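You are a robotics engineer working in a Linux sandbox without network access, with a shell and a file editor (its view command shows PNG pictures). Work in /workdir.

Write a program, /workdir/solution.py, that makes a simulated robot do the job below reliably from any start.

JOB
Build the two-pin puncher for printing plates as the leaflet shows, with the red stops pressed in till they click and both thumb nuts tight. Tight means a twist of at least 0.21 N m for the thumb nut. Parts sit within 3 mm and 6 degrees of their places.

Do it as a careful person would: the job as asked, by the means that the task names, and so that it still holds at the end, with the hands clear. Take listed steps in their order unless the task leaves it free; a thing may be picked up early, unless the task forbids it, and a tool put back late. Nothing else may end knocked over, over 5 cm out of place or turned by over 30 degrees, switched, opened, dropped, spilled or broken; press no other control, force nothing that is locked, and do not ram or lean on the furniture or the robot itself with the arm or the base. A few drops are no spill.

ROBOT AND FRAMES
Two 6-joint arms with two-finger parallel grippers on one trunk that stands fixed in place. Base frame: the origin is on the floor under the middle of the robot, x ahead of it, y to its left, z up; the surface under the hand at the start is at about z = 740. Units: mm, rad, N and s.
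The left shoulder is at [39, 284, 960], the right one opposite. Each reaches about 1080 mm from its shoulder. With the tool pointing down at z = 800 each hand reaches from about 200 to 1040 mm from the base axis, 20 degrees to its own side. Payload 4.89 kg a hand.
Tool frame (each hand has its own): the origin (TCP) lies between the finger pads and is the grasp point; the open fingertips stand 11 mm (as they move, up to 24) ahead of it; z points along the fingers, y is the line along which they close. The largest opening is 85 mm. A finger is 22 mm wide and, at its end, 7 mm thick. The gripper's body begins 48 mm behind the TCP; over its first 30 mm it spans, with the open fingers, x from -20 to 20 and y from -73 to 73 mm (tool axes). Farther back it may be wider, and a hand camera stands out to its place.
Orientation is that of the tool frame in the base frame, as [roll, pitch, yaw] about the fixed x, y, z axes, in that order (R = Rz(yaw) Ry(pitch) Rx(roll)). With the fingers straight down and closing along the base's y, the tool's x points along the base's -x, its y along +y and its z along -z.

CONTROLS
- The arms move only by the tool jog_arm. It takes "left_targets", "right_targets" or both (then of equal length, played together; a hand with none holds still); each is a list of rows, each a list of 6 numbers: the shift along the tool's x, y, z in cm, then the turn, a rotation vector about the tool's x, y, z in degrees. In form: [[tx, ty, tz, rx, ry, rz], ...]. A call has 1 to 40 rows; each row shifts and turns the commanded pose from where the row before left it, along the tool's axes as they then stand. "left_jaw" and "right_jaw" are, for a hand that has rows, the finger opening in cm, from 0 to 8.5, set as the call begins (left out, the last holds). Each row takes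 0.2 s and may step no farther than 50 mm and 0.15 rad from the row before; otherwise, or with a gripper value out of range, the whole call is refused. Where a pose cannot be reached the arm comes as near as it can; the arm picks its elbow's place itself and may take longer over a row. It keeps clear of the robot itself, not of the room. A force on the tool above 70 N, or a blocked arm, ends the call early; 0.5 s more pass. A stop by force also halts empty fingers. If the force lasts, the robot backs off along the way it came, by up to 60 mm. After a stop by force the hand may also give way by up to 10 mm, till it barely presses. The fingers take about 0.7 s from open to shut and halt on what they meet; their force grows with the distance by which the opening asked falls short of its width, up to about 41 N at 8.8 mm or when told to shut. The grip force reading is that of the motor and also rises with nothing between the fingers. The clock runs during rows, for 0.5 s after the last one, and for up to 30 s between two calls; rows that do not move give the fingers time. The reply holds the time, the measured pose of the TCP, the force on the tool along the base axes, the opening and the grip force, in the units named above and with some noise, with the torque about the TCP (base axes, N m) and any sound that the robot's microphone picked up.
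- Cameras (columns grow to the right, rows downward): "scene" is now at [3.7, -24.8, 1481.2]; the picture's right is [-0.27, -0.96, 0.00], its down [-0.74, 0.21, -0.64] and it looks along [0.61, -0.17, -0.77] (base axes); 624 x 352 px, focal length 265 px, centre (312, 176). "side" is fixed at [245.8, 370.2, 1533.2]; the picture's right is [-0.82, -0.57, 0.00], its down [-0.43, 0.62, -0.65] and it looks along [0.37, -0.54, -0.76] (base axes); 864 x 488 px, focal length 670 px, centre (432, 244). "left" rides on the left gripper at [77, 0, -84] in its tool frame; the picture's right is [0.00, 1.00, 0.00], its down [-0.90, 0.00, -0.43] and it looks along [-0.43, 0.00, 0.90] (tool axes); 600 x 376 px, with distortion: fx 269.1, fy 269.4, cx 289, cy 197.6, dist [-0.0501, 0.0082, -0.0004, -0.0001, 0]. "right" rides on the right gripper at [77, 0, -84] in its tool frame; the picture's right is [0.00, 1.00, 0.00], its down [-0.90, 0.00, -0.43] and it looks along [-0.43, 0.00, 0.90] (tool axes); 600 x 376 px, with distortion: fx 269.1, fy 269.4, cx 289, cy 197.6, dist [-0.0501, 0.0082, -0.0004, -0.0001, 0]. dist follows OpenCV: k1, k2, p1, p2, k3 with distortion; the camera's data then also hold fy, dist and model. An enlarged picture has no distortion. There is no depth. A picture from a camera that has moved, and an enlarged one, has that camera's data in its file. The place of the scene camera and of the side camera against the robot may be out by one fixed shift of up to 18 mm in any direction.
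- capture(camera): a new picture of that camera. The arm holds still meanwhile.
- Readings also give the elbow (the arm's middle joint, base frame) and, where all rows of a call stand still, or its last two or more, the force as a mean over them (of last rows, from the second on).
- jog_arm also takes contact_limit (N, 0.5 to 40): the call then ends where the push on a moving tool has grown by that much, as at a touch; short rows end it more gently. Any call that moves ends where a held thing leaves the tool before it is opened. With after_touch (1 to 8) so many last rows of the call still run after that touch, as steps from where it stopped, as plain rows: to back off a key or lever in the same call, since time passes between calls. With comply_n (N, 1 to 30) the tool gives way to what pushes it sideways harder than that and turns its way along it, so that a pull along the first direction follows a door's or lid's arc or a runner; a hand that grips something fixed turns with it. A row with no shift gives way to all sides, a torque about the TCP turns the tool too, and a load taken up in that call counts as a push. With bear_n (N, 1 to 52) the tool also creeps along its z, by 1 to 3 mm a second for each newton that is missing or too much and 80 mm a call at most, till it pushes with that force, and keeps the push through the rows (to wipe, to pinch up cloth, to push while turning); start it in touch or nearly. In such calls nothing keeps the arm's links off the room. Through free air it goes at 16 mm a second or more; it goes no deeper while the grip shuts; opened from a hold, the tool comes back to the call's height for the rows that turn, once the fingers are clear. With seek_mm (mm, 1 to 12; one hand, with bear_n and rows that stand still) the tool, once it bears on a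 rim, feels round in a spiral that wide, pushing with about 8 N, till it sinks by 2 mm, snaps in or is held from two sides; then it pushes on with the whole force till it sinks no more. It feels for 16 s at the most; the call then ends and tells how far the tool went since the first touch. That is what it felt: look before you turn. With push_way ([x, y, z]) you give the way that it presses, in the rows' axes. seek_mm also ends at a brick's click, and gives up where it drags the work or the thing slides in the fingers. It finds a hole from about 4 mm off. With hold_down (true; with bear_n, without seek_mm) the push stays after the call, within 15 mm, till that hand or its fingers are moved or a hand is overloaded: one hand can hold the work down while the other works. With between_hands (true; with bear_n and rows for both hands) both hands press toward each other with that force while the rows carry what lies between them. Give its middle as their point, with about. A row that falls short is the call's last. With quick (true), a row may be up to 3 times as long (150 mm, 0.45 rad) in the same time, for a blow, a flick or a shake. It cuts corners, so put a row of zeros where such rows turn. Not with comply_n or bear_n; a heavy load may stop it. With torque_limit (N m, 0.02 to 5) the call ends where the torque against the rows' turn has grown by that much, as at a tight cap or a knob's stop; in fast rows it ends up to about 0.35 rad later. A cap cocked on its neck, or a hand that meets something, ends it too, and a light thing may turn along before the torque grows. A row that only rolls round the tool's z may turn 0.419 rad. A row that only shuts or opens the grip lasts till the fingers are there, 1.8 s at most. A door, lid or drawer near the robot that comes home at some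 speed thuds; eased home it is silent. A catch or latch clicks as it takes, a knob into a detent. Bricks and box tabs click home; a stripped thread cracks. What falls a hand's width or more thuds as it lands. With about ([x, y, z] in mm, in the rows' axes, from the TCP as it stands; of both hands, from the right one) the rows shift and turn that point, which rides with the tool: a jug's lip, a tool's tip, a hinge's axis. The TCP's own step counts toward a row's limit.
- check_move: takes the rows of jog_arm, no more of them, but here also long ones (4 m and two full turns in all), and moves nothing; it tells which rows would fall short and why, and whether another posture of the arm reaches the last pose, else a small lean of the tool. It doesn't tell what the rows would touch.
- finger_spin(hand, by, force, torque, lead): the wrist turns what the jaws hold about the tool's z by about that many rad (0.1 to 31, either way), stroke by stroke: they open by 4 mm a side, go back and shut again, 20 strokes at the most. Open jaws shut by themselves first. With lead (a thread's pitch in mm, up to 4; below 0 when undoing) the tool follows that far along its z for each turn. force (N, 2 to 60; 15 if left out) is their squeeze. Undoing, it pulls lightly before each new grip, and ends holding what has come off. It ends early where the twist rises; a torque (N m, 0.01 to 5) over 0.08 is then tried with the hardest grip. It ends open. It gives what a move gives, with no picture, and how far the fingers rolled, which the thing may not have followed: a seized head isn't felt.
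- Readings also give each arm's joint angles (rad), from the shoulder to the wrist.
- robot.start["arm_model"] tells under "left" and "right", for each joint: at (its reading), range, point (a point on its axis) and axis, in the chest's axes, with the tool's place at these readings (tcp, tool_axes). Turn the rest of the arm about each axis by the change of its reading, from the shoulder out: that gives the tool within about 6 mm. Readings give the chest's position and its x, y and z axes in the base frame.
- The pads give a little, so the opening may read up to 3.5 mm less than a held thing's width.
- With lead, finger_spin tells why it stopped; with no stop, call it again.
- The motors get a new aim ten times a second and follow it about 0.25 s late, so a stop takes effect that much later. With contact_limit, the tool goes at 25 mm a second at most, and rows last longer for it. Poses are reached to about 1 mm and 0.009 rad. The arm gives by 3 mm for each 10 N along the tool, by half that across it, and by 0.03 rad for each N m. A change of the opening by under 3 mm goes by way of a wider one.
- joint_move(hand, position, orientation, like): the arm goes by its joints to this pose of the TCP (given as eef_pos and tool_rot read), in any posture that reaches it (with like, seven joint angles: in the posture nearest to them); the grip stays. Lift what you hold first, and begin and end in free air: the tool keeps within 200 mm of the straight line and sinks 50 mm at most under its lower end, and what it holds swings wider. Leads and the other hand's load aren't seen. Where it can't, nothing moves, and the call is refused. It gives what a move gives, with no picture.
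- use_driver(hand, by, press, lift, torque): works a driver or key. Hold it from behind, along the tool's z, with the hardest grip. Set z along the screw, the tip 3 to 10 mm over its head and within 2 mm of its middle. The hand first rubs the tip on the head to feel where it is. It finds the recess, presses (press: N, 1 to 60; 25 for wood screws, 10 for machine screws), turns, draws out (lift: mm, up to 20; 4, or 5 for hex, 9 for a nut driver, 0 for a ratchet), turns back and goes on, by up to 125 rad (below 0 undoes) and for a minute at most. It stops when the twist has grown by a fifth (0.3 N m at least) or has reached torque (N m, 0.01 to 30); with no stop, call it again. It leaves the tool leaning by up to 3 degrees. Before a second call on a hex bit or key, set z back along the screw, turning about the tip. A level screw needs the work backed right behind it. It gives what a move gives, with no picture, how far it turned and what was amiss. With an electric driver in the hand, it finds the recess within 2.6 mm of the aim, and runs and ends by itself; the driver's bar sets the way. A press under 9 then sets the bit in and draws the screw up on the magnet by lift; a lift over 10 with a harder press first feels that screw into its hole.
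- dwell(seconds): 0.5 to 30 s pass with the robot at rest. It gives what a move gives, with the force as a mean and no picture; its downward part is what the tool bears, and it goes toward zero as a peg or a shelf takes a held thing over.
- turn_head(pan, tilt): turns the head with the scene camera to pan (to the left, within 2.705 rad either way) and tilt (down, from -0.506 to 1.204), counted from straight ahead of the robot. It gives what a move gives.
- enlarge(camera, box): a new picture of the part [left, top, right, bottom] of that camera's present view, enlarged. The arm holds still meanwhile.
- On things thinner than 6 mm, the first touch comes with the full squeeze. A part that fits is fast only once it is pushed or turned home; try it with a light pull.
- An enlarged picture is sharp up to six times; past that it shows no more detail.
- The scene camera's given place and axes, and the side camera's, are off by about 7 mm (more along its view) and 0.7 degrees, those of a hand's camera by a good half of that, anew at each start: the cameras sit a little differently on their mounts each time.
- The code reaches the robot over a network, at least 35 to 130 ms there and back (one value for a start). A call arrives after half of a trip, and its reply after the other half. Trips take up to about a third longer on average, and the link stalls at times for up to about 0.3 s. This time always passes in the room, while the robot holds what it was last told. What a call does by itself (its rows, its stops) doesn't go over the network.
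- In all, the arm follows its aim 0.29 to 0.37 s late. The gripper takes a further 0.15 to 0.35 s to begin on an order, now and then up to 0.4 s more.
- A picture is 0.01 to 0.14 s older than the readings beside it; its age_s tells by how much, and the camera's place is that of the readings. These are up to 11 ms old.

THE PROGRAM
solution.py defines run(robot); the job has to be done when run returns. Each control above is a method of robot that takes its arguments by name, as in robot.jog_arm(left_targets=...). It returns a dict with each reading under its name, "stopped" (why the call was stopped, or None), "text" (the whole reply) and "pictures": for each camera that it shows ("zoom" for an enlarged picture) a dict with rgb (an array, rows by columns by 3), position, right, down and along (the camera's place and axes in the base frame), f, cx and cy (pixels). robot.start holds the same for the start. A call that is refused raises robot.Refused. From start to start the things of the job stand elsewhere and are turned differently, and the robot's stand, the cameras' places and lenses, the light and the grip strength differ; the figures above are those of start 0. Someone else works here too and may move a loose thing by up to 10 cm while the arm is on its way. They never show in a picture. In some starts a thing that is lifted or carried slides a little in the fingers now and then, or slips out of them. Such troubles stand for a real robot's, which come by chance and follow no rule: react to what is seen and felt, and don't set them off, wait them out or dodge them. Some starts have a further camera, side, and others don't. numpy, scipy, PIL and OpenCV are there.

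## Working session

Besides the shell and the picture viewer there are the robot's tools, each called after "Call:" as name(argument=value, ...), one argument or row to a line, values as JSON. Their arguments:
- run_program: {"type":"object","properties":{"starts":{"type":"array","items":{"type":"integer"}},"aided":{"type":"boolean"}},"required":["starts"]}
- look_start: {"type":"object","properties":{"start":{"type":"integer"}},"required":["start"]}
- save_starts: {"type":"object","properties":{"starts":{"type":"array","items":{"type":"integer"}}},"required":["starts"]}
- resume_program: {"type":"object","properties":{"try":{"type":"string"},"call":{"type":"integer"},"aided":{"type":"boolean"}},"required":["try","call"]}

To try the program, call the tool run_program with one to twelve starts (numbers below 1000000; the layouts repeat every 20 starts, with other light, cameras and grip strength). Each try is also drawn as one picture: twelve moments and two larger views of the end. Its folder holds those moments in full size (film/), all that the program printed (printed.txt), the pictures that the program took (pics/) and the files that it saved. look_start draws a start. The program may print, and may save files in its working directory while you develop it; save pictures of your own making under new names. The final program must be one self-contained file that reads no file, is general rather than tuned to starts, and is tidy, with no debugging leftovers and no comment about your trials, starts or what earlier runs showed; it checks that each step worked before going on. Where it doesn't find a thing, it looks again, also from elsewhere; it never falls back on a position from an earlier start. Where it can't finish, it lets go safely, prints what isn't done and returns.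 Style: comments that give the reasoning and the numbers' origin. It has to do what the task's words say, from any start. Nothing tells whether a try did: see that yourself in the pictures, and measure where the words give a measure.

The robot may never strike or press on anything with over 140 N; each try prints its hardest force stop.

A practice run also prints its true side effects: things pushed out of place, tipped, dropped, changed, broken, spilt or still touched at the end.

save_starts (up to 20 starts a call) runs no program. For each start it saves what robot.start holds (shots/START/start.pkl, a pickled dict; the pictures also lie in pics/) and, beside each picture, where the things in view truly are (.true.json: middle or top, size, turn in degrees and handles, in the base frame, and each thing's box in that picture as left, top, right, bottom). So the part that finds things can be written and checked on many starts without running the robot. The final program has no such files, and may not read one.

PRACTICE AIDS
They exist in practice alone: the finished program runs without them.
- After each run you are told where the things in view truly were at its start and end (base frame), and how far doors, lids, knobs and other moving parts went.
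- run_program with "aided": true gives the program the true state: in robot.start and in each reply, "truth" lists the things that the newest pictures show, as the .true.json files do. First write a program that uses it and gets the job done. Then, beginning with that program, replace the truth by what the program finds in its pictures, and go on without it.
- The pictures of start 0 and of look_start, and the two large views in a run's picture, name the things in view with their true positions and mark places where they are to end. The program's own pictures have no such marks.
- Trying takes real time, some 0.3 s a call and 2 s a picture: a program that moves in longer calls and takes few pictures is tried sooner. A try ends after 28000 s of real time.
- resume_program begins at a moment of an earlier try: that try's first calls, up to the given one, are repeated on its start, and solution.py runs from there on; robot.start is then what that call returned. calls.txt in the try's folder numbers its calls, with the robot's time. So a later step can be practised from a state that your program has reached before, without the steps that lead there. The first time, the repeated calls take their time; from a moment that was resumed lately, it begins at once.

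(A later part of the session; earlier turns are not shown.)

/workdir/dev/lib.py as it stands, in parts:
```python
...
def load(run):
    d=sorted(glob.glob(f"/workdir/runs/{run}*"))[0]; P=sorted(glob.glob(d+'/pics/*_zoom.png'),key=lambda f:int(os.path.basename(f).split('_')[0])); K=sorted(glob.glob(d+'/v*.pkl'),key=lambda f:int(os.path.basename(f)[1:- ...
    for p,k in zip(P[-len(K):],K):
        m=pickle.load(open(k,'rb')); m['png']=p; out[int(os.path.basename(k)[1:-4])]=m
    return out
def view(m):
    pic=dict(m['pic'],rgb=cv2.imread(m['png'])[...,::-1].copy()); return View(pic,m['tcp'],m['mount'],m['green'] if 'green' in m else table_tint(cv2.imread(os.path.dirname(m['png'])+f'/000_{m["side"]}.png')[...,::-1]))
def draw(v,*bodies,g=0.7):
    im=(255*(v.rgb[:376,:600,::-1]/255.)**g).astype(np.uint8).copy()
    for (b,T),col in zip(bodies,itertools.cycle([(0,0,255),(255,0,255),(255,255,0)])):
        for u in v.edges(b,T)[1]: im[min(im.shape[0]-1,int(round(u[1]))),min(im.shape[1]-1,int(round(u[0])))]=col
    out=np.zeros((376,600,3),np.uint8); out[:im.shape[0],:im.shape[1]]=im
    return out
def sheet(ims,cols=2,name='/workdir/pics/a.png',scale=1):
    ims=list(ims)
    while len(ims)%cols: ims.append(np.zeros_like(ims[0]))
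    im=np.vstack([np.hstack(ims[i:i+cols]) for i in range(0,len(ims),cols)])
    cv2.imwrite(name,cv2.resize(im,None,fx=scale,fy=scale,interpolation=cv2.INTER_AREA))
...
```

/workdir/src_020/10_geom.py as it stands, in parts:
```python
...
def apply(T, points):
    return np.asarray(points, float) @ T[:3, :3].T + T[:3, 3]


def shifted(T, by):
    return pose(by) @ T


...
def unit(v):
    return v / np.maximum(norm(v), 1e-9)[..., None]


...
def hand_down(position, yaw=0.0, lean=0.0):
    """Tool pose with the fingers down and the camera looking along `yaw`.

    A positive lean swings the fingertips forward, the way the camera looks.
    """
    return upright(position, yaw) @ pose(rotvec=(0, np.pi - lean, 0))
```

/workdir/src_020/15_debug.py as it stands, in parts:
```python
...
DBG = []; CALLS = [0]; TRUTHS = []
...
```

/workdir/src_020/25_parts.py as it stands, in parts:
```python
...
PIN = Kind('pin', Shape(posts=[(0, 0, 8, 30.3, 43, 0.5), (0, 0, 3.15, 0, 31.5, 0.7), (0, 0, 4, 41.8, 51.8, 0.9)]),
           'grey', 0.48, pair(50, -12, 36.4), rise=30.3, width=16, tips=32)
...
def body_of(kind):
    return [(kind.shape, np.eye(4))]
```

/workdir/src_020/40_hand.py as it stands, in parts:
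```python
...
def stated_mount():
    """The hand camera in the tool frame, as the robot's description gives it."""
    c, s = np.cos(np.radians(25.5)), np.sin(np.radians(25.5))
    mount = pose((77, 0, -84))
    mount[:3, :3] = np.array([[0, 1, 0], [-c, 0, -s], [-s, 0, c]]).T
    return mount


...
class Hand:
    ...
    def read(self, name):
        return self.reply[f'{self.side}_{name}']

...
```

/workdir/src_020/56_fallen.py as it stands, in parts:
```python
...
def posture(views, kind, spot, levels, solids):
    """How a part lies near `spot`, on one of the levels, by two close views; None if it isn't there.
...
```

Call:
run_program(
  starts=[1,13,5,17],
  aided=true,
)

```text
start 1: the program ran to its end; ended at 1268 s after 553 calls; force stops 0; side effects: none; picture: runs/020_start1/film.png
truly, at the start (base frame, mm): punch base middle [520.0, -67.0, 770.0], turned 24.0 degrees; guide plate middle [782.0, -83.0, 746.0], turned -79.0 degrees; punch die middle [597.0, 78.0, 750.0], turned -21.0 degrees; spacer middle [687.0, -165.0, 747.0], turned 38.0 degrees; die spring middle [641.0, -293.0, 752.0], turned -179.0 degrees; punch pin middle [688.0, 17.0, 766.0], turned -65.0 degrees; punch die middle [473.0, 217.0, 750.0], turned -68.0 degrees; spacer middle [502.0, 83.0, 747.0], turned -126.0 degrees; die spring middle [799.0, -419.0, 752.0], turned -59.0 degrees; punch pin middle [771.0, 112.0, 766.0], turned -94.0 degrees; press bar middle [749.0, -401.0, 760.0], turned -90.0 degrees; back stop middle [678.0, 281.0, 780.0], turned 122.0 degrees; thumb nut middle [517.0, -261.0, 747.0], turned -139.0 degrees; back stop middle [700.0, 247.0, 780.0], turned 122.0 degrees; thumb nut middle [467.0, -384.0, 747.0], turned -53.0 degrees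; pin block middle [710.0, 230.0, 759.0], turned -58.0 degrees
truly, at the end (base frame, mm): punch base middle [520.0, -67.0, 770.0], turned 24.0 degrees; guide plate middle [519.0, -65.0, 781.0], turned 24.0 degrees; punch die middle [478.0, -98.0, 760.0], turned -42.0 degrees; spacer middle [600.0, -13.0, 767.0], turned 47.0 degrees; die spring middle [571.0, -58.0, 796.0], turned -156.0 degrees; punch pin middle [571.0, -57.0, 803.0], turned -67.0 degrees; punch die middle [570.0, -58.0, 760.0], turned -60.0 degrees; spacer middle [426.0, -89.0, 767.0], turned -133.0 degrees; die spring middle [479.0, -97.0, 796.0], turned -137.0 degrees; punch pin middle [479.0, -97.0, 803.0], turned -113.0 degrees; press bar middle [526.0, -77.0, 840.0], turned -156.0 degrees; back stop middle [494.0, -63.0, 763.0], turned 101.0 degrees; thumb nut middle [426.0, -89.0, 795.0], turned -158.0 degrees; back stop middle [534.0, -45.0, 763.0], turned 101.0 degrees; thumb nut middle [600.0, -13.0, 795.0], turned -41.0 degrees; brown box left lid wing middle [362.0, -645.0, 741.0], turned to 0.0 degrees (shut 90.0, open 0.0)
truly, parts that move: brown box left lid wing turns from 90 (shut) to 0 (open) degrees: 0 at the start, 0 to 0 on the way, 0 at the end; brown box lid flap turns from 90 (shut) to 0 (open) degrees: 0 at the start, 0 to 0 on the way, 0 at the end; brown box right lid wing turns from 90 (shut) to 0 (open) degrees: 0 at the start, 0 to 0 on the way, 0 at the end
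Looking again: the spring slipped out of the right hand
The puncher is built.

start 13: the program ran to its end; ended at 1823 s after 831 calls; force stops 0; side effects: none; picture: runs/020_start13/film.png
truly, at the start (base frame, mm): punch base middle [628.0, -201.0, 770.0], turned -104.0 degrees; guide plate middle [770.0, 65.0, 746.0], turned -103.0 degrees; punch die middle [499.0, 43.0, 750.0], turned 100.0 degrees; spacer middle [608.0, 112.0, 747.0], turned 104.0 degrees; die spring middle [430.0, -52.0, 752.0], turned 43.0 degrees; punch pin middle [881.0, 284.0, 766.0], turned 20.0 degrees; punch die middle [584.0, 308.0, 750.0], turned 141.0 degrees; spacer middle [481.0, 209.0, 747.0], turned 92.0 degrees; die spring middle [642.0, 2.0, 752.0], turned 99.0 degrees; punch pin middle [654.0, 275.0, 766.0], turned 34.0 degrees; press bar middle [787.0, -223.0, 760.0], turned -77.0 degrees; back stop middle [788.0, 348.0, 780.0], turned 93.0 degrees; thumb nut middle [418.0, -198.0, 747.0], turned -123.0 degrees; back stop middle [790.0, 308.0, 780.0], turned 93.0 degrees; thumb nut middle [570.0, -15.0, 747.0], turned 170.0 degrees; pin block middle [791.0, 288.0, 759.0], turned -87.0 degrees
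truly, at the end (base frame, mm): punch base middle [628.0, -201.0, 770.0], turned -104.0 degrees; guide plate middle [629.0, -201.0, 781.0], turned -104.0 degrees; punch die middle [605.0, -247.0, 760.0], turned 87.0 degrees; spacer middle [667.0, -113.0, 767.0], turned 90.0 degrees; die spring middle [604.0, -247.0, 796.0], turned 14.0 degrees; punch pin middle [605.0, -247.0, 803.0], turned 83.0 degrees; punch die middle [628.0, -150.0, 760.0], turned 129.0 degrees; spacer middle [621.0, -298.0, 767.0], turned 48.0 degrees; die spring middle [628.0, -150.0, 796.0], turned 87.0 degrees; punch pin middle [628.0, -150.0, 803.0], turned 5.0 degrees; press bar middle [616.0, -199.0, 840.0], turned -103.0 degrees; back stop middle [636.0, -226.0, 763.0], turned 57.0 degrees; thumb nut middle [667.0, -113.0, 795.0], turned -145.0 degrees; back stop middle [647.0, -183.0, 763.0], turned 50.0 degrees; thumb nut middle [622.0, -297.0, 795.0], turned 119.0 degrees; brown box left back ear middle [351.0, -654.0, 741.0], turned to 0.0 degrees (shut 90.0, open 0.0)
truly, parts that move: brown box left back ear turns from 90 (shut) to 0 (open) degrees: 0 at the start, 0 to 0 on the way, 0 at the end; brown box left lid wing turns from 90 (shut) to 0 (open) degrees: 0 at the start, 0 to 0 on the way, 0 at the end; brown box lid flap turns from 90 (shut) to 0 (open) degrees: 0 at the start, 0 to 0 on the way, 0 at the end; brown box lid turns from 90 (shut) to 0 (open) degrees: 0 at the start, 0 to 0 on the way, 0 at the end
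Looking again: the red stop does not go into its seat
Looking again: the pin slipped out of the left hand
Looking again: the pin is not where it was seen
Looking again: no loose pin is to be seen
The puncher is built.

start 5: the program ran to its end; ended at 1176 s after 498 calls; force stops 0; side effects: none; picture: runs/020_start5/film.png
truly, at the start (base frame, mm): punch base middle [538.0, 166.0, 770.0], turned -152.0 degrees; guide plate middle [818.0, 75.0, 746.0], turned 84.0 degrees; punch die middle [733.0, 224.0, 750.0], turned -9.0 degrees; spacer middle [696.0, -53.0, 747.0], turned -159.0 degrees; die spring middle [549.0, -3.0, 752.0], turned 123.0 degrees; punch pin middle [700.0, 344.0, 766.0], turned -87.0 degrees; punch die middle [749.0, 147.0, 750.0], turned -146.0 degrees; spacer middle [732.0, 284.0, 747.0], turned 155.0 degrees; die spring middle [636.0, -249.0, 752.0], turned -111.0 degrees; punch pin middle [680.0, 305.0, 766.0], turned 48.0 degrees; press bar middle [754.0, -186.0, 760.0], turned 76.0 degrees; back stop middle [813.0, 346.0, 780.0], turned 93.0 degrees; thumb nut middle [534.0, -101.0, 747.0], turned -9.0 degrees; back stop middle [815.0, 306.0, 780.0], turned 93.0 degrees; thumb nut middle [648.0, -29.0, 747.0], turned 174.0 degrees; red roller middle [730.0, 460.0, 767.0], turned 0.0 degrees
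truly, at the end (base frame, mm): punch base middle [538.0, 166.0, 770.0], turned -152.0 degrees; guide plate middle [539.0, 165.0, 781.0], turned -152.0 degrees; punch die middle [488.0, 153.0, 760.0], turned -10.0 degrees; spacer middle [630.0, 197.0, 767.0], turned -131.0 degrees; die spring middle [488.0, 152.0, 796.0], turned 137.0 degrees; punch pin middle [488.0, 152.0, 803.0], turned -116.0 degrees; punch die middle [576.0, 201.0, 760.0], turned -147.0 degrees; spacer middle [462.0, 106.0, 767.0], turned 139.0 degrees; die spring middle [576.0, 200.0, 796.0], turned -66.0 degrees; punch pin middle [576.0, 200.0, 803.0], turned 32.0 degrees; press bar middle [532.0, 176.0, 840.0], turned -152.0 degrees; back stop middle [564.0, 164.0, 763.0], turned 77.0 degrees; thumb nut middle [630.0, 196.0, 795.0], turned -9.0 degrees; back stop middle [525.0, 144.0, 763.0], turned 77.0 degrees; thumb nut middle [462.0, 106.0, 795.0], turned 157.0 degrees; brown box left back ear middle [401.0, -654.0, 741.0], turned to 0.0 degrees (shut 90.0, open 0.0)
truly, parts that move: brown box left back ear turns from 90 (shut) to 0 (open) degrees: 0 at the start, 0 to 0 on the way, 0 at the end; brown box left lid wing turns from 90 (shut) to 0 (open) degrees: 0 at the start, 0 to 0 on the way, 0 at the end; brown box lid flap turns from 90 (shut) to 0 (open) degrees: 0 at the start, 0 to 0 on the way, 0 at the end; brown box right lid wing turns from 90 (shut) to 0 (open) degrees: 0 at the start, 0 to 0 on the way, 0 at the end
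The puncher is built.

start 17: the program ran to its end; ended at 1133 s after 482 calls; force stops 0; side effects: none; picture: runs/020_start17/film.png
truly, at the start (base frame, mm): punch base middle [668.0, -118.0, 770.0], turned -82.0 degrees; guide plate middle [902.0, -118.0, 746.0], turned -91.0 degrees; punch die middle [797.0, -7.0, 750.0], turned 162.0 degrees; spacer middle [816.0, -58.0, 747.0], turned -74.0 degrees; die spring middle [793.0, -169.0, 752.0], turned 137.0 degrees; punch pin middle [792.0, 79.0, 766.0], turned 55.0 degrees; punch die middle [690.0, 249.0, 750.0], turned -151.0 degrees; spacer middle [932.0, 204.0, 747.0], turned 105.0 degrees; die spring middle [661.0, -296.0, 752.0], turned 70.0 degrees; punch pin middle [756.0, 244.0, 766.0], turned -104.0 degrees; press bar middle [860.0, -449.0, 760.0], turned 127.0 degrees; back stop middle [876.0, 175.0, 780.0], turned 93.0 degrees; thumb nut middle [561.0, -249.0, 747.0], turned 4.0 degrees; back stop middle [878.0, 135.0, 780.0], turned 93.0 degrees; thumb nut middle [610.0, -355.0, 747.0], turned -93.0 degrees; red roller middle [780.0, 310.0, 767.0], turned 0.0 degrees
truly, at the end (base frame, mm): punch base middle [668.0, -118.0, 770.0], turned -82.0 degrees; guide plate middle [669.0, -118.0, 781.0], turned -82.0 degrees; punch die middle [649.0, -70.0, 760.0], turned 128.0 degrees; spacer middle [672.0, -22.0, 767.0], turned -66.0 degrees; die spring middle [649.0, -70.0, 796.0], turned 146.0 degrees; punch pin middle [649.0, -70.0, 803.0], turned 37.0 degrees; punch die middle [663.0, -169.0, 760.0], turned -110.0 degrees; spacer middle [697.0, -210.0, 767.0], turned 69.0 degrees; die spring middle [662.0, -169.0, 796.0], turned 79.0 degrees; punch pin middle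 [663.0, -169.0, 803.0], turned -97.0 degrees; press bar middle [656.0, -120.0, 840.0], turned 98.0 degrees; back stop middle [679.0, -94.0, 763.0], turned 56.0 degrees; thumb nut middle [672.0, -21.0, 795.0], turned -4.0 degrees; back stop middle [685.0, -138.0, 763.0], turned 72.0 degrees; thumb nut middle [698.0, -210.0, 795.0], turned -114.0 degrees; brown box left lid wing middle [462.0, -695.0, 741.0], turned to 0.0 degrees (shut 90.0, open 0.0)
truly, parts that move: brown box left lid wing turns from 90 (shut) to 0 (open) degrees: 0 at the start, 0 to 0 on the way, 0 at the end; brown box lid flap turns from 90 (shut) to 0 (open) degrees: 0 at the start, 0 to 0 on the way, 0 at the end; brown box right lid wing turns from 90 (shut) to 0 (open) degrees: 0 at the start, 0 to 0 on the way, 0 at the end
The puncher is built.
```

```bash
cd /workdir && grep -n -v -E "^  (#|route)" runs/020_start13/trace.txt | sed -E 's/np\.float64\(([^)]*)\)/\1/g; s/ +/ /g' | grep -v -E "FOUND|^[0-9]+:(BASE|GRIP)" | cut -c1-260 | awk '/red stop/{p=1} /spacer/{p=0} /== pin/{p=1} p' | head -90
```

```text
141:===== red stop left cost 51 lean 0 way 0 None w14 twists [-0.03 -0.12] [790. 308. 770.5] [ 646.83 -183.1 752.5 ] spare [185, 83]
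145:LOOK [-0.04 -0.33 0. ] 0.0 0.93
157:INHAND [ 0. -0.05 -0.04] [ 0. -0.] px 0.07 0.82
170:PLACED red stop [ 0.81 0.19 -1.22] 0.86
171:===== red stop left cost 56 lean 0 way 0 None w14 twists [-0.08 -0.34] [788. 346. 770.5] [ 636.4 -225.85 752.5 ] spare [191, 59]
175:LOOK [-0.2 1.55 0. ] 0.0 0.88
187:INHAND [0.22 0.04 0.8 ] [ 4.04 -0. ] px 0.76 0.84
192:MISHAP the red stop does not go into its seat
197:INHAND [-0.02 -0.03 -0.25] [-0. 0.] px 0.21 0.85
204:TROUBLE the red stop does not go into its seat
259:PLACED die [-0.25 -0.15 -0.55] 0.85
266:PLACED die [-0.02 -0.71 1.61] 0.91
267:TRUTH []
268:STRAYS red stop [] [[786.0, 348.0, 800.0, 0.44], [810.0, 360.0, 750.0, 0.13]]
277:EXAMINE red stop [786. 348. 800.] (array([787.4, 348.3, 782. ]), 0) [(202, 0.98, np.float32(1.0), 0)]
278:STRAYS thumb nut [] [[406.0, -196.0, 770.0, 0.84], [430.0, -200.0, 750.0, 0.36], [398.0, -172.0, 800.0, 0.27], [834.0, 572.0, 800.0, 0.13]]
287:EXAMINE thumb nut [ 406. -196. 770.] (array([ 418.3, -198.2, 747. ]), 0) [(178, 0.92, np.float32(0.91), 3)]
291:===== red stop left cost 47 lean 0 way 0 None w14 twists [0.58 0.71] [787.4 348.26 771.79] [ 636.4 -225.85 752.5 ] spare [192, 59]
295:LOOK [-0.67 -0.29 0. ] 0.0 0.89
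308:INHAND [-0. -0. 0.03] [-0. -0.] px 0.02 0.9
322:PLACED red stop [-0.15 0.34 -0.33] 0.91
601:===== pin left cost 7 lean 0 way 0 None w16 twists [0.02 0.12] [654. 274. 740.] [ 628.21 -149.74 776.4 ] spare [314, 114]
605:LOOK [0.12 0.7 0. ] 0.0 0.81
617:INHAND [-0. 0.02 0.03] [-0. -0.] px 0.04 0.81
622:DEPTH [ 0.61 -0.24 0.6 ] 
631:PLACED pin [ 1.34 -0.03 -0.72] 0.87
632:===== pin left cost 9 lean 0 way 0 None w16 twists [-0.52 -0.03] [882. 284. 740.] [ 604.51 -246.89 776.4 ] spare [90, 58]
636:LOOK [-0.27 -0.3 0. ] 0.0 0.83
647:MISHAP the pin slipped out of the left hand
650:TROUBLE the pin slipped out of the left hand
705:PLACED spring [ 0.22 -0.86 0.48] 0.92
712:PLACED pin [ 0.31 -0.32 1.4 ] 0.86
713:TRUTH [('punch pin', (812.0, 158.0, 748.0), 91)]
714:STRAYS pin [] [[806.0, 152.0, 750.0, 0.75], [826.0, 168.0, 750.0, 0.45], [834.0, 8.0, 800.0, 0.34], [854.0, 24.0, 770.0, 0.29]]
723:EXAMINE pin [806. 152. 750.] (array([810.7, 158.3, 748. ]), 90) [(64, 0.7, np.float32(0.83), 86)]
725:===== pin left cost 12 lean 60 way 0 None w16 twists [-1.97 0.01] [829.99 175.59 747.99] [ 604.51 -246.89 776.4 ] spare [187, 189]
729:LOOK [0.03 0.27 0. ] 0.1 0.36
730:MISHAP the pin is not where it was seen
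733:TROUBLE the pin is not where it was seen
788:PLACED spring [ 0.42 -0.9 0.74] 0.94
795:PLACED pin [ 0.21 -0.22 0.9 ] 0.82
796:TRUTH [('punch pin', (812.0, 158.0, 748.0), 91)]
797:STRAYS pin [] [[806.0, 152.0, 750.0, 0.75], [826.0, 168.0, 750.0, 0.44], [838.0, 4.0, 790.0, 0.29], [834.0, 28.0, 800.0, 0.24]]
806:EXAMINE pin [806. 152. 750.] None [(263, 0.87, np.float32(0.78), 93)]
813:EXAMINE pin [826. 168. 750.] None [(-18, 0.5, np.float32(0.79), 134)]
820:EXAMINE pin [838. 4. 790.] None [(-101, 0.41, np.float32(0.48), 134)]
827:EXAMINE pin [834. 28. 800.] None [(-69, 0.45, np.float32(0.62), 29)]
836:EXAMINE pin [ 604.51 -246.89 813.05] None [(15, 0.64, np.float32(0.0), 178)]
838:TROUBLE no loose pin is to be seen
895:PLACED spring [ 0.2 -0.6 0.18] 0.94
902:PLACED pin [ 0.07 -0.39 0.86] 0.87
903:TRUTH [('punch pin', (812.0, 158.0, 748.0), 91)]
904:STRAYS pin [] [[806.0, 152.0, 750.0, 0.76], [826.0, 168.0, 750.0, 0.45], [838.0, 8.0, 790.0, 0.25], [610.0, -264.0, 790.0, 0.47]]
913:EXAMINE pin [806. 152. 750.] (array([812.3, 157.2, 748. ]), 90) [(228, 0.85, np.float32(0.78), 91)]
915:===== pin left cost 164 lean 60 way 0 None w16 twists [-2.1 -0.42] [833.46 172.14 747.99] [ 604.51 -246.89 776.4 ] spare [203, 189]
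919:LOOK [-0.14 0.35 0. ] 0.2 0.76
931:INHAND [-0.02 -0. -0.03] [0. 0.] px 0.05 0.87
936:DEPTH [0.26 0.52 1.1 ] 
944:PLACED pin [-0.04 -0.59 0.41] 0.9
947:===== press bar right cost 6 lean 0 way 0 None w40 twists [ 0.14 -0.39] [ 787.38 -222.33 740. ] [ 616.36 -198.31 819.4 ] spare [172, 312]
951:LOOK [ 0.19 -0.37 0. ] 0.0 0.88
963:INHAND [ 0. 0.03 -0.02] [-0. 0.] px 0.05 0.96
968:DEPTH [0.25 0.1 0.5 ] 
977:PLACED press bar [0.24 0.05 0.57] 0.86
```

```bash
cd /workdir && sed -n '176,203p;637,647p;715,730p;797,806p;916,945p' runs/020_start13/trace.txt | sed -E 's/np\.float64\(([^)]*)\)/\1/g; s/ +/ /g' | cut -c1-220
```

```text
 #129 t269 l jog 4r -> [787.3 347.3 822.6] e[-0.5 -0.2 -0.5] w27.9 g0 F[-1. 0. 0.] 
 #130 t270 l jog 5r -> [787.3 347.2 821. ] e[-0.5 -0.3 -0.1] w27.9 g0 F[-0. 0. 0.] 
 #131 t272 l jog 5r -> [787.3 348.3 819. ] e[-0.5 0.8 -0.1] w27.9 g0 F[ 0. 0. -0.] 
 #132 t275 l jog 8r limit=4 -> [788.2 348.3 805.4] e[0.4 0.8 0.3] w27.9 g0 F[0. 0. 1.] 
 #133 t277 l jog 6r jaw=0 -> [788.2 348.3 805.4] e[0.4 0.8 0.3] w13.7 g31 F[0. 1. 0.] 
 #134 pic
GRIP [0.13 0.93 0. ] [ 0.1 0.12 34.9 ] 0.81
 #135 t279 l jog 6r -> [787.8 347.9 817.3] e[-0. 0.4 0.2] w13.7 g31 F[ 0. 0. -1.] 
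 route 118 [87, 87, 87, 87, 87, 87, 87, 87, 87, 76, 62, 62, 62, 62, 62, 51, 51, 51, 51, 51, 69, 99, 110, 110, 110, 110, 110, 99, 82, 82, 82]
 #136 t289 l jog 40r -> [ 636.8 -225.3 807.9] e[0.4 0.9 1. ] w13.7 g30 F[ 0. 0. -1.] 
 #137 pic
INHAND [0.22 0.04 0.8 ] [ 4.04 -0. ] px 0.76 0.84
 #138 t291 l jog 4r -> [ 635.2 -223.9 803.7] e[0. 0.3 1.1] w13.7 g31 F[ 0. -0. -1.] 
 #139 t293 l jog 6r -> [ 635.2 -223.8 801.6] e[0. 0.4 1. ] w13.7 g31 F[0. 0. 0.] 
 #140 t295 l jog 6r -> [ 635.3 -224.3 799.2] e[ 0.1 -0.1 0.6] w13.7 g31 F[0. 0. 0.] 
 #141 t299 l jog 17r limit=8 -> [ 635.4 -224.1 787.2] e[0.2 0.1 4.1] w13.7 g31 F[ 3. -2. 7.] heard: snap
MISHAP the red stop does not go into its seat
 route 117 [83, 83, 83, 100, 111, 111, 111, 111, 111, 98, 70, 50, 50, 50, 50, 50, 50, 63, 63, 63, 63, 75, 88, 88, 88, 88, 88, 88, 88, 88, 88]
 #142 t308 l jog 40r -> [786.1 347.9 823.6] e[ 0.2 -0.4 -2. ] w13.7 g31 F[-0. -0. -0.] heard: pop
 #143 t309 l jog 1r -> [786.1 347.9 823.7] e[ 0.2 -0.4 -1.9] w13.7 g31 F[-0. -1. 0.] 
 #144 pic
INHAND [-0.02 -0.03 -0.25] [-0. 0.] px 0.21 0.85
 #145 t311 l jog 4r -> [786.1 348.4 820.1] e[ 0.2 0.1 -0.5] w13.7 g31 F[-0. 0. 0.] 
 #146 t313 l jog 5r -> [786.3 348.5 818.4] e[ 0.4 0.2 -0.2] w13.7 g30 F[-1. -1. 1.] 
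 #147 t314 l jog 5r -> [786.3 348.4 816.7] e[0.4 0.1 0.1] w13.7 g30 F[-1. 0. -1.] 
 #148 t318 l jog 17r limit=4 -> [786.2 348.3 805.2] e[0.3 0. 4.1] w13.7 g31 F[0. 0. 1.] stopped in row 15 (left hand): the force on the tool changed by as much as was asked; the commanded pose now lies on the row's lin
 #149 t320 l jog 6r jaw=2.4 -> [786.1 348.4 805.3] e[0.2 0.1 0.3] w24.6 g0 F[0. 0. 0.] 
 #150 t323 l jog 8r -> [785.7 349.2 850.3] e[-0.2 0.9 0.3] w24.6 g0 F[-0. 0. 0.] 
 #443 t1278 l jog 4r -> [880.4 284.5 821.9] e[-1.3 0.8 -2. ] w30.0 g0 F[-1. -0. -0.] 
 #444 t1280 l jog 5r -> [881.4 283.6 822. ] e[-0.3 -0.1 0.1] w30.0 g0 F[0. 1. 1.] 
 #445 t1282 l jog 6r -> [881.2 283.8 819.9] e[-0.5 0.1 0. ] w30.0 g0 F[0. 0. 0.] 
 #446 t1285 l jog 13r limit=4 -> [881.1 284.1 796.1] e[-0.6 0.4 0. ] w30.0 g0 F[ 1. -0. 1.] 
 #447 t1288 l jog 6r jaw=0 -> [881.1 284.1 796.2] e[-0.6 0.4 0.1] w16.2 g30 F[0. 0. 0.] 
 #448 pic
GRIP [ 0.06 -0.13 0. ] [-0.7 0.08 56.2 ] 0.8
 #449 t1290 l jog 6r -> [881.1 284.2 807.6] e[-0.6 0.5 -0.5] w16.2 g31 F[1. 0. 0.] 
 route 128 [110, 120, 120, 120, 110, 108, 108, 108, 78, 70, 70, 70, 70, 70, 70, 70, 70, 70, 70, 90, 118, 132, 132, 132, 158, 158, 158, 158, 158, 137, 137, 137]
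 #450 t1295 l jog 40r -> [795.5 118.4 809.5] e[0. 0. 0.] w0.1 g25 F[ 0. 0. -0.] stopped in row 17 (left hand): the held thing left the tool; the commanded pose is now the measured one
MISHAP the pin slipped out of the left hand
 route 37 
 #504 t1389 r jog 18r jaw=8.5 -> [ 341. -640.7 1074.4] e[ 1. -0.7 -0.6] w85.2 g0 F[ 1. -0. -0.] 
 route 50 
 #505 t1395 l jog 22r jaw=8.5 -> [817.6 100.5 863.3] e[ 0.5 0.6 -0.4] w84.9 g0 F[ 1. 1. -0.] 
 #506 pic
 route 13 
 #507 t1399 l jog 15r jaw=8.5 -> [774.4 177.7 869.4] e[0.7 0.6 0.7] w84.9 g0 F[-0. 0. -0.] 
 #508 pic
EXAMINE pin [806. 152. 750.] (array([810.7, 158.3, 748. ]), 90) [(64, 0.7, np.float32(0.83), 86)]
FOUND [('press bar', 787, -223), ('pin', 830, 176)]
===== pin left cost 12 lean 60 way 0 None w16 twists [-1.97 0.01] [829.99 175.59 747.99] [ 604.51 -246.89 776.4 ] spare [187, 189]
 route 32 
 #509 t1414 l jog 33r jaw=3 -> [789.4 139.2 789.6] e[-0.2 -0. 0. ] w30.4 g0 F[ 0. 0. -0.] 
 #510 pic
LOOK [0.03 0.27 0. ] 0.1 0.36
MISHAP the pin is not where it was seen
STRAYS pin [] [[806.0, 152.0, 750.0, 0.75], [826.0, 168.0, 750.0, 0.44], [838.0, 4.0, 790.0, 0.29], [834.0, 28.0, 800.0, 0.24]]
 route 38 
 #564 t1513 r jog 18r jaw=8.5 -> [ 340.5 -641.4 1073.6] e[ 0.5 -1.4 -1.4] w85.2 g0 F[ 0. -0. 0.] 
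 route 48 
 #565 t1519 l jog 21r jaw=8.5 -> [775.1 110.4 862.7] e[ 0.2 1.7 -1. ] w85.3 g0 F[-0. -0. 0.] 
 #566 pic
 route 13 
 #567 t1523 l jog 15r jaw=8.5 -> [803.1 194.1 868.2] e[ 0.2 1.3 -0.5] w85.3 g0 F[-1. 1. -1.] 
 #568 pic
EXAMINE pin [806. 152. 750.] None [(263, 0.87, np.float32(0.78), 93)]
 route 29 
 #643 t1724 l jog 30r jaw=3 -> [789. 141.6 789.1] e[-0. 0.8 -0.5] w30.1 g0 F[-0. -0. -1.] 
 #644 pic
LOOK [-0.14 0.35 0. ] 0.2 0.76
 #645 t1726 l jog 4r -> [789.7 141.4 785.4] e[ 0.7 0.4 -0.2] w30.1 g0 F[-1. -0. 0.] 
 #646 t1727 l jog 5r -> [789.7 141.5 783.5] e[ 0.7 0.5 -0.1] w30.1 g0 F[-0. -2. 1.] 
 #647 t1729 l jog 6r -> [788.9 141.5 781.8] e[-0.1 0.5 0.2] w30.1 g0 F[ 0. -1. -1.] 
 #648 t1732 l jog 11r limit=4 -> [788.9 140.9 763.2] e[-0.1 -0.1 -0.4] w30.1 g0 F[-1. 1. -0.] 
 #649 t1734 l jog 6r jaw=0 -> [788.9 140.9 763.2] e[-0.1 -0.1 -0.4] w15.6 g31 F[-0. -0. 1.] 
 #650 pic
GRIP [-0.25 -0.11 0. ] [13.96 0.35 54.58] 0.86
 #651 t1737 l jog 6r -> [788.9 140.9 775.3] e[-0.1 -0.1 -0.3] w15.6 g30 F[-0. -1. -1.] 
 route 90 [43, 47, 50, 54, 57, 60, 62, 65, 67, 69, 70, 94, 121, 135, 136, 162, 162, 162, 162, 161, 156, 137, 137]
 #652 t1745 l jog 34r -> [ 598.2 -233.9 872.7] e[ 0.8 -0.5 -0.2] w15.6 g30 F[ 0. 0. -0.] 
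 #653 pic
INHAND [-0.02 -0. -0.03] [0. 0.] px 0.05 0.87
 #654 t1747 l jog 4r -> [ 598.1 -234. 867.6] e[ 0.7 -0.6 -0.3] w15.6 g31 F[ 1. -1. 0.] 
 #655 t1749 l jog 5r -> [ 597.9 -233.1 865.5] e[ 0.5 0.3 -0.4] w15.6 g31 F[1. 0. 0.] 
 #656 t1750 l jog 5r -> [ 596.8 -233.3 863.6] e[-0.6 0.1 -0.3] w15.6 g30 F[ 1. -0. -0.] 
 #657 t1759 l jog 40r limit=4 -> [ 597. -232.8 831.7] e[-0.4 0.6 6.1] w15.6 g31 F[-0. -1. 0.] stopped in row 38 (left hand): the force on the tool changed by as much as was asked; the commanded pose now lies on the row's
DEPTH [0.26 0.52 1.1 ] 
 #658 t1761 l jog 6r jaw=2.6 -> [ 597.1 -232.8 831.7] e[-0.3 0.6 0.2] w26.2 g0 F[ 1. -0. 0.] 
 #659 t1764 l jog 10r -> [ 597.1 -231.9 863.7] e[-0.3 1.5 0.1] w26.2 g0 F[0. 0. 0.] 
 #660 pic
 route 10 
 #661 t1766 l jog 8r jaw=8.5 -> [ 632. -205. 951.2] e[-0.5 0.1 0.8] w84.6 g0 F[ 0. 0. -0.] 
 #662 pic
BASE [ 0.2 -0.17 0. ] moved 0.37 0.9
PLACED pin [-0.04 -0.59 0.41] 0.9
 route 53 
```

```bash
cd /workdir && sed -n '906,913p' runs/020_start13/trace.txt | cut -c1-100; grep CAL runs/020_start13/trace.txt; cat > /tmp/f.py <<'E'
exec(open('/workdir/dev/lib.py').read())
M=load('020_start13'); ims=[]
ks=[k for k in M if 630<k<643][-2:]
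for ab,spot in (((506,508),(806,152,750)),((566,568),(806,152,750)),(ks,(806,152,750))):
    V=[view(M[k]) for k in ab]; DBG.clear(); T=posture(V,PIN,np.array(spot,float),np.arange(740,746,10),[])
    print(ab,[v.eye.round() for v in V]); 
    for d in sorted(DBG,key=lambda d:-d[0])[:6]: print('  ',d[:6],round(np.degrees(np.arctan2(d[6][1,2],d[6][0,2]))))
    B=max(DBG,key=lambda d:d[0])[6]
    ims+=[draw(v,(body_of(PIN),B)) for v in V]
sheet(ims)
E
python3 /tmp/f.py
```

```text
  #638 t1700 r jog 18r jaw=8.5 -> [ 341.6 -641.5 1073.8] e[ 1.6 -1.5 -1.2] w85.2 g0 F[0. 1. 0.] 
  route 49 
  #639 t1706 l jog 22r jaw=8.5 -> [786.6 104.1 863.1] e[ 0.6  1.5 -0.6] w85.3 g0 F[1. 0. 0.] 
  #640 pic
  route 13 
  #641 t1710 l jog 15r jaw=8.5 -> [794.8 191.7 869. ] e[1.5 0.8 0.3] w85.3 g0 F[-0.  0. -0.] 
  #642 pic
EXAMINE pin [806. 152. 750.] (array([812.3, 157.2, 748. ]), 90) [(228, np.float64(0.85), np.float32(
CAL right 5 [ 628.01 -201.16  740.  ] -103.71012717825194 0.24186477177444327 [3.74 0.28 8.59]
CAL left 5 [ 628.01 -201.16  740.  ] -103.71012717825194 0.27066864972896454 [ 0.76 -3.16 -1.58]
(506, 508) [array([768., 130., 965.]), array([736., 107., 953.])]
   (64, np.float64(0.7), np.float32(0.83), 86, array([811., 158., 749.]), np.float64(1.3)) -138
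   (12, np.float64(0.59), np.float32(0.92), 177, array([801., 148., 770.]), np.float64(3.9)) 17
   (12, np.float64(0.65), np.float32(0.76), 91, array([812., 157., 748.]), np.float64(0.3)) -149
   (-11, np.float64(0.53), np.float32(0.75), 89, array([794., 145., 749.]), np.float64(1.0)) 36
   (-26, np.float64(0.46), np.float32(0.51), 137, array([800., 151., 759.]), np.float64(-2.3)) 41
   (-37, np.float64(0.54), np.float32(0.71), 57, array([812., 158., 751.]), np.float64(-5.8)) -147
(566, 568) [array([763., 166., 964.]), array([725., 175., 952.])]
   (263, np.float64(0.87), np.float32(0.78), 93, array([813., 157., 746.]), np.float64(-2.7)) -144
   (11, np.float64(0.63), np.float32(0.78), 88, array([812., 158., 745.]), np.float64(-3.0)) -140
   (-52, np.float64(0.48), np.float32(0.76), 121, array([813., 159., 758.]), np.float64(0.7)) -138
   (-61, np.float64(0.45), np.float32(0.91), 137, array([797., 151., 762.]), np.float64(0.6)) 2
   (-75, np.float64(0.48), np.float32(0.79), 140, array([802., 155., 762.]), np.float64(-0.0)) -94
   (-83, np.float64(0.44), np.float32(0.69), 26, array([797., 147., 755.]), np.float64(-9.6)) 87
[640, 642] [array([762., 156., 965.]), array([723., 155., 953.])]
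   (228, np.float64(0.85), np.float32(0.78), 91, array([812., 157., 748.]), np.float64(-0.0)) -145
   (47, np.float64(0.68), np.float32(0.73), 93, array([811., 159., 749.]), np.float64(0.4)) -139
   (-14, np.float64(0.53), np.float32(0.78), 132, array([813., 158., 753.]), np.float64(-7.1)) -139
   (-21, np.float64(0.59), np.float32(0.86), 53, array([806., 154., 756.]), np.float64(-2.2)) -149
   (-55, np.float64(0.5), np.float32(0.58), 25, array([801., 156., 763.]), np.float64(-2.0)) -148
   (-70, np.float64(0.45), np.float32(0.5), 134, array([798., 150., 763.]), np.float64(1.8)) 47
```

```bash
cd /workdir && cat dev/f2.py dev/f1.py; cat > /tmp/g.py <<'E'
exec(open('/workdir/dev/lib.py').read())
for looks in (((-0.8, -0.25, (40, -20, 215)), (0.8, 0, (-40, -20, 215))),((-0.8, -0.25, (0, -20, 215)), (0.8, 0, (0, -20, 215))),((-0.8, -0.25, (-40, -20, 215)), (0.8, 0, (40, -20, 215)))):
    E=[]
    for yaw,lean,off in looks:
        T=hand_down((0,0,0),yaw,lean); T=shifted(T,-apply(T@stated_mount(),off)); E.append((T@stated_mount())[:3,3]); print(E[-1].round(),'tcp',T[:3,3].round(),end=' ')
    print(np.degrees(np.arccos(unit(E[0])@unit(E[1]))))
E
python3 /tmp/g.py
```

```text
exec(open('/workdir/dev/f1.py').read().split("if __name__")[0])
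import time
from multiprocessing import Pool
KN={'base':BASE,'plate':PLATE,'bar':BAR,'stop':STOP,'die':DIE,'spring':SPRING,'spacer':SPACER,'nut':NUT,'pin':PIN}
def cases(s):
    C=closes(s); E=json.load(open(f'/workdir/runs/019_start{s}/end.json')); out=[]
    for t in E:
        ms=[m for k,c,m in C if c==t['centre']]
        if len(ms)==2: out.append((s,t,ms,E))
    return out
def pic(V,kind,T,c):
    out=[]
    for v in V:
        u=v.project(c); r=int(v.pixels_per_mm(c)*max(22,kind.shape.radius*1.2,kind.shape.height*.6)); k=110/r
        im=cv2.resize(cv2.getRectSubPix(v.rgb[...,::-1].copy(),(2*r,2*r),tuple(u)),(220,220)); im=(255*(im/255)**.7).astype(np.uint8)
        for p in v.edges(body_of(kind),T)[1]: cv2.circle(im,tuple(np.round((p-u)*k+109.5).astype(int).tolist()),0,(0,0,255))
        out.append(im)
    return np.hstack(out)
def one(a):
    s,t,ms,E=a; kind=KN[NAMES[t['name']]]; V=[view(m) for m in ms]; c=np.array(t['centre']); rng=np.random.default_rng(int(abs(c.sum())))
    solids=[(KN[NAMES[o['name']]].shape,upright((*o['centre'][:2],o['foot_top_z'][0]),np.radians(o['yaw']))) for o in E if o is not t and o['tilt']==0]
    if len(sys.argv)>2: kind=KN[sys.argv[2]]
    top=max([740]+[T[2,3]+sh.height for sh,T in solids if sh.distance(apply(inv(T),[(*c[:2],T[2,3]+5)]))[0]<kind.shape.radius])
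    DBG.clear(); t0=time.time(); T=posture(V,kind,c+np.r_[rng.uniform(-10,10,2),0],np.arange(740,top+6,10),solids)
    D=sorted(DBG,key=lambda d:-d[0]); txt=f"{s} {NAMES[t['name']]} {t['tilt']}@{t['foot_top_z'][0]-740:.0f} {time.time()-t0:.0f}s "
    if T is None: return txt+f'NONE {D[0][:4]}',pic(V,kind,D[0][6],c)
    e=norm(apply(T,kind.shape.height/2*EZ)-c); tl=np.degrees(tilt_of(T)); dt=abs(tl-t['tilt'])
    if kind in EITHER_END_UP: dt=min(dt,abs(180-tl-t['tilt']))
    other=[d[0] for d in D if abs(d[3]-tl)>20 or norm(d[4]-apply(T,kind.shape.height/2*EZ))>4]
    bad=e>3.4 or dt>5
    return txt+f"{'BAD' if bad else 'ok'} e{e:.1f} dt{dt:.0f} ev{D[0][0]}/{other[:1]} sh{D[0][1]} ti{D[0][2]:.2f}", pic(V,kind,T,c) if bad else None
cv2.setNumThreads(1)
A=[c for s in (0,2,3,9,10,16) for c in cases(s) if len(sys.argv)<2 or sys.argv[1]=='all' or NAMES[c[1]['name']] in sys.argv[1]]
if os.environ.get('ONLY'): A=[a for a in A if f"{a[0]}{NAMES[a[1]['name']]}{a[1]['tilt']}" in os.environ['ONLY'].split()]
with Pool(2) as p: R=p.map(one,A,1)
print(re.sub(r'np\.float\d+\(([^)]*)\)',r'\1',' | '.join(r[0] for r in R)))
ims=[r[1] for r in R if r[1] is not None]
if ims: sheet(ims,3)
exec(open('/workdir/dev/lib.py').read())
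import re
def closes(s):
    M=load(f'019_start{s}'); out=[]
    for l in open(f'/workdir/runs/019_start{s}/trace.txt'):
        m=re.match(r'SEE (\d+) (.*) (\[.*\])',l)
        if m: out.append((NAMES[m[2]],eval(m[3]),M[int(m[1])]))
    return out
if __name__=='__main__' and len(sys.argv)>1:
    ims=[]
    for s in sys.argv[1].split(','):
        for k,c,m in closes(s)[::2]:
            v=view(m); u=v.project(np.array(c)); r=int(v.pixels_per_mm(np.array(c))*(45 if k not in('plate','bar') else 125))
            im=cv2.getRectSubPix(v.rgb[...,::-1].copy(),(2*r,2*r),tuple(u)); im=cv2.resize(im,(200,200),interpolation=cv2.INTER_AREA); ims.append(im)
    sheet(ims,7)
[-44. -12. 215.] tcp [ -7. -51. 114.] [-81. -26. 203.] tcp [-27.  30. 119.] 10.664708963320418
[-15.  16. 215.] tcp [ 22. -23. 114.] [-52. -53. 203.] tcp [  2.   2. 119.] 21.149136513027663
[ 13.  44. 215.] tcp [ 51.   5. 114.] [-23. -81. 203.] tcp [ 30. -26. 119.] 34.65274298919377
```

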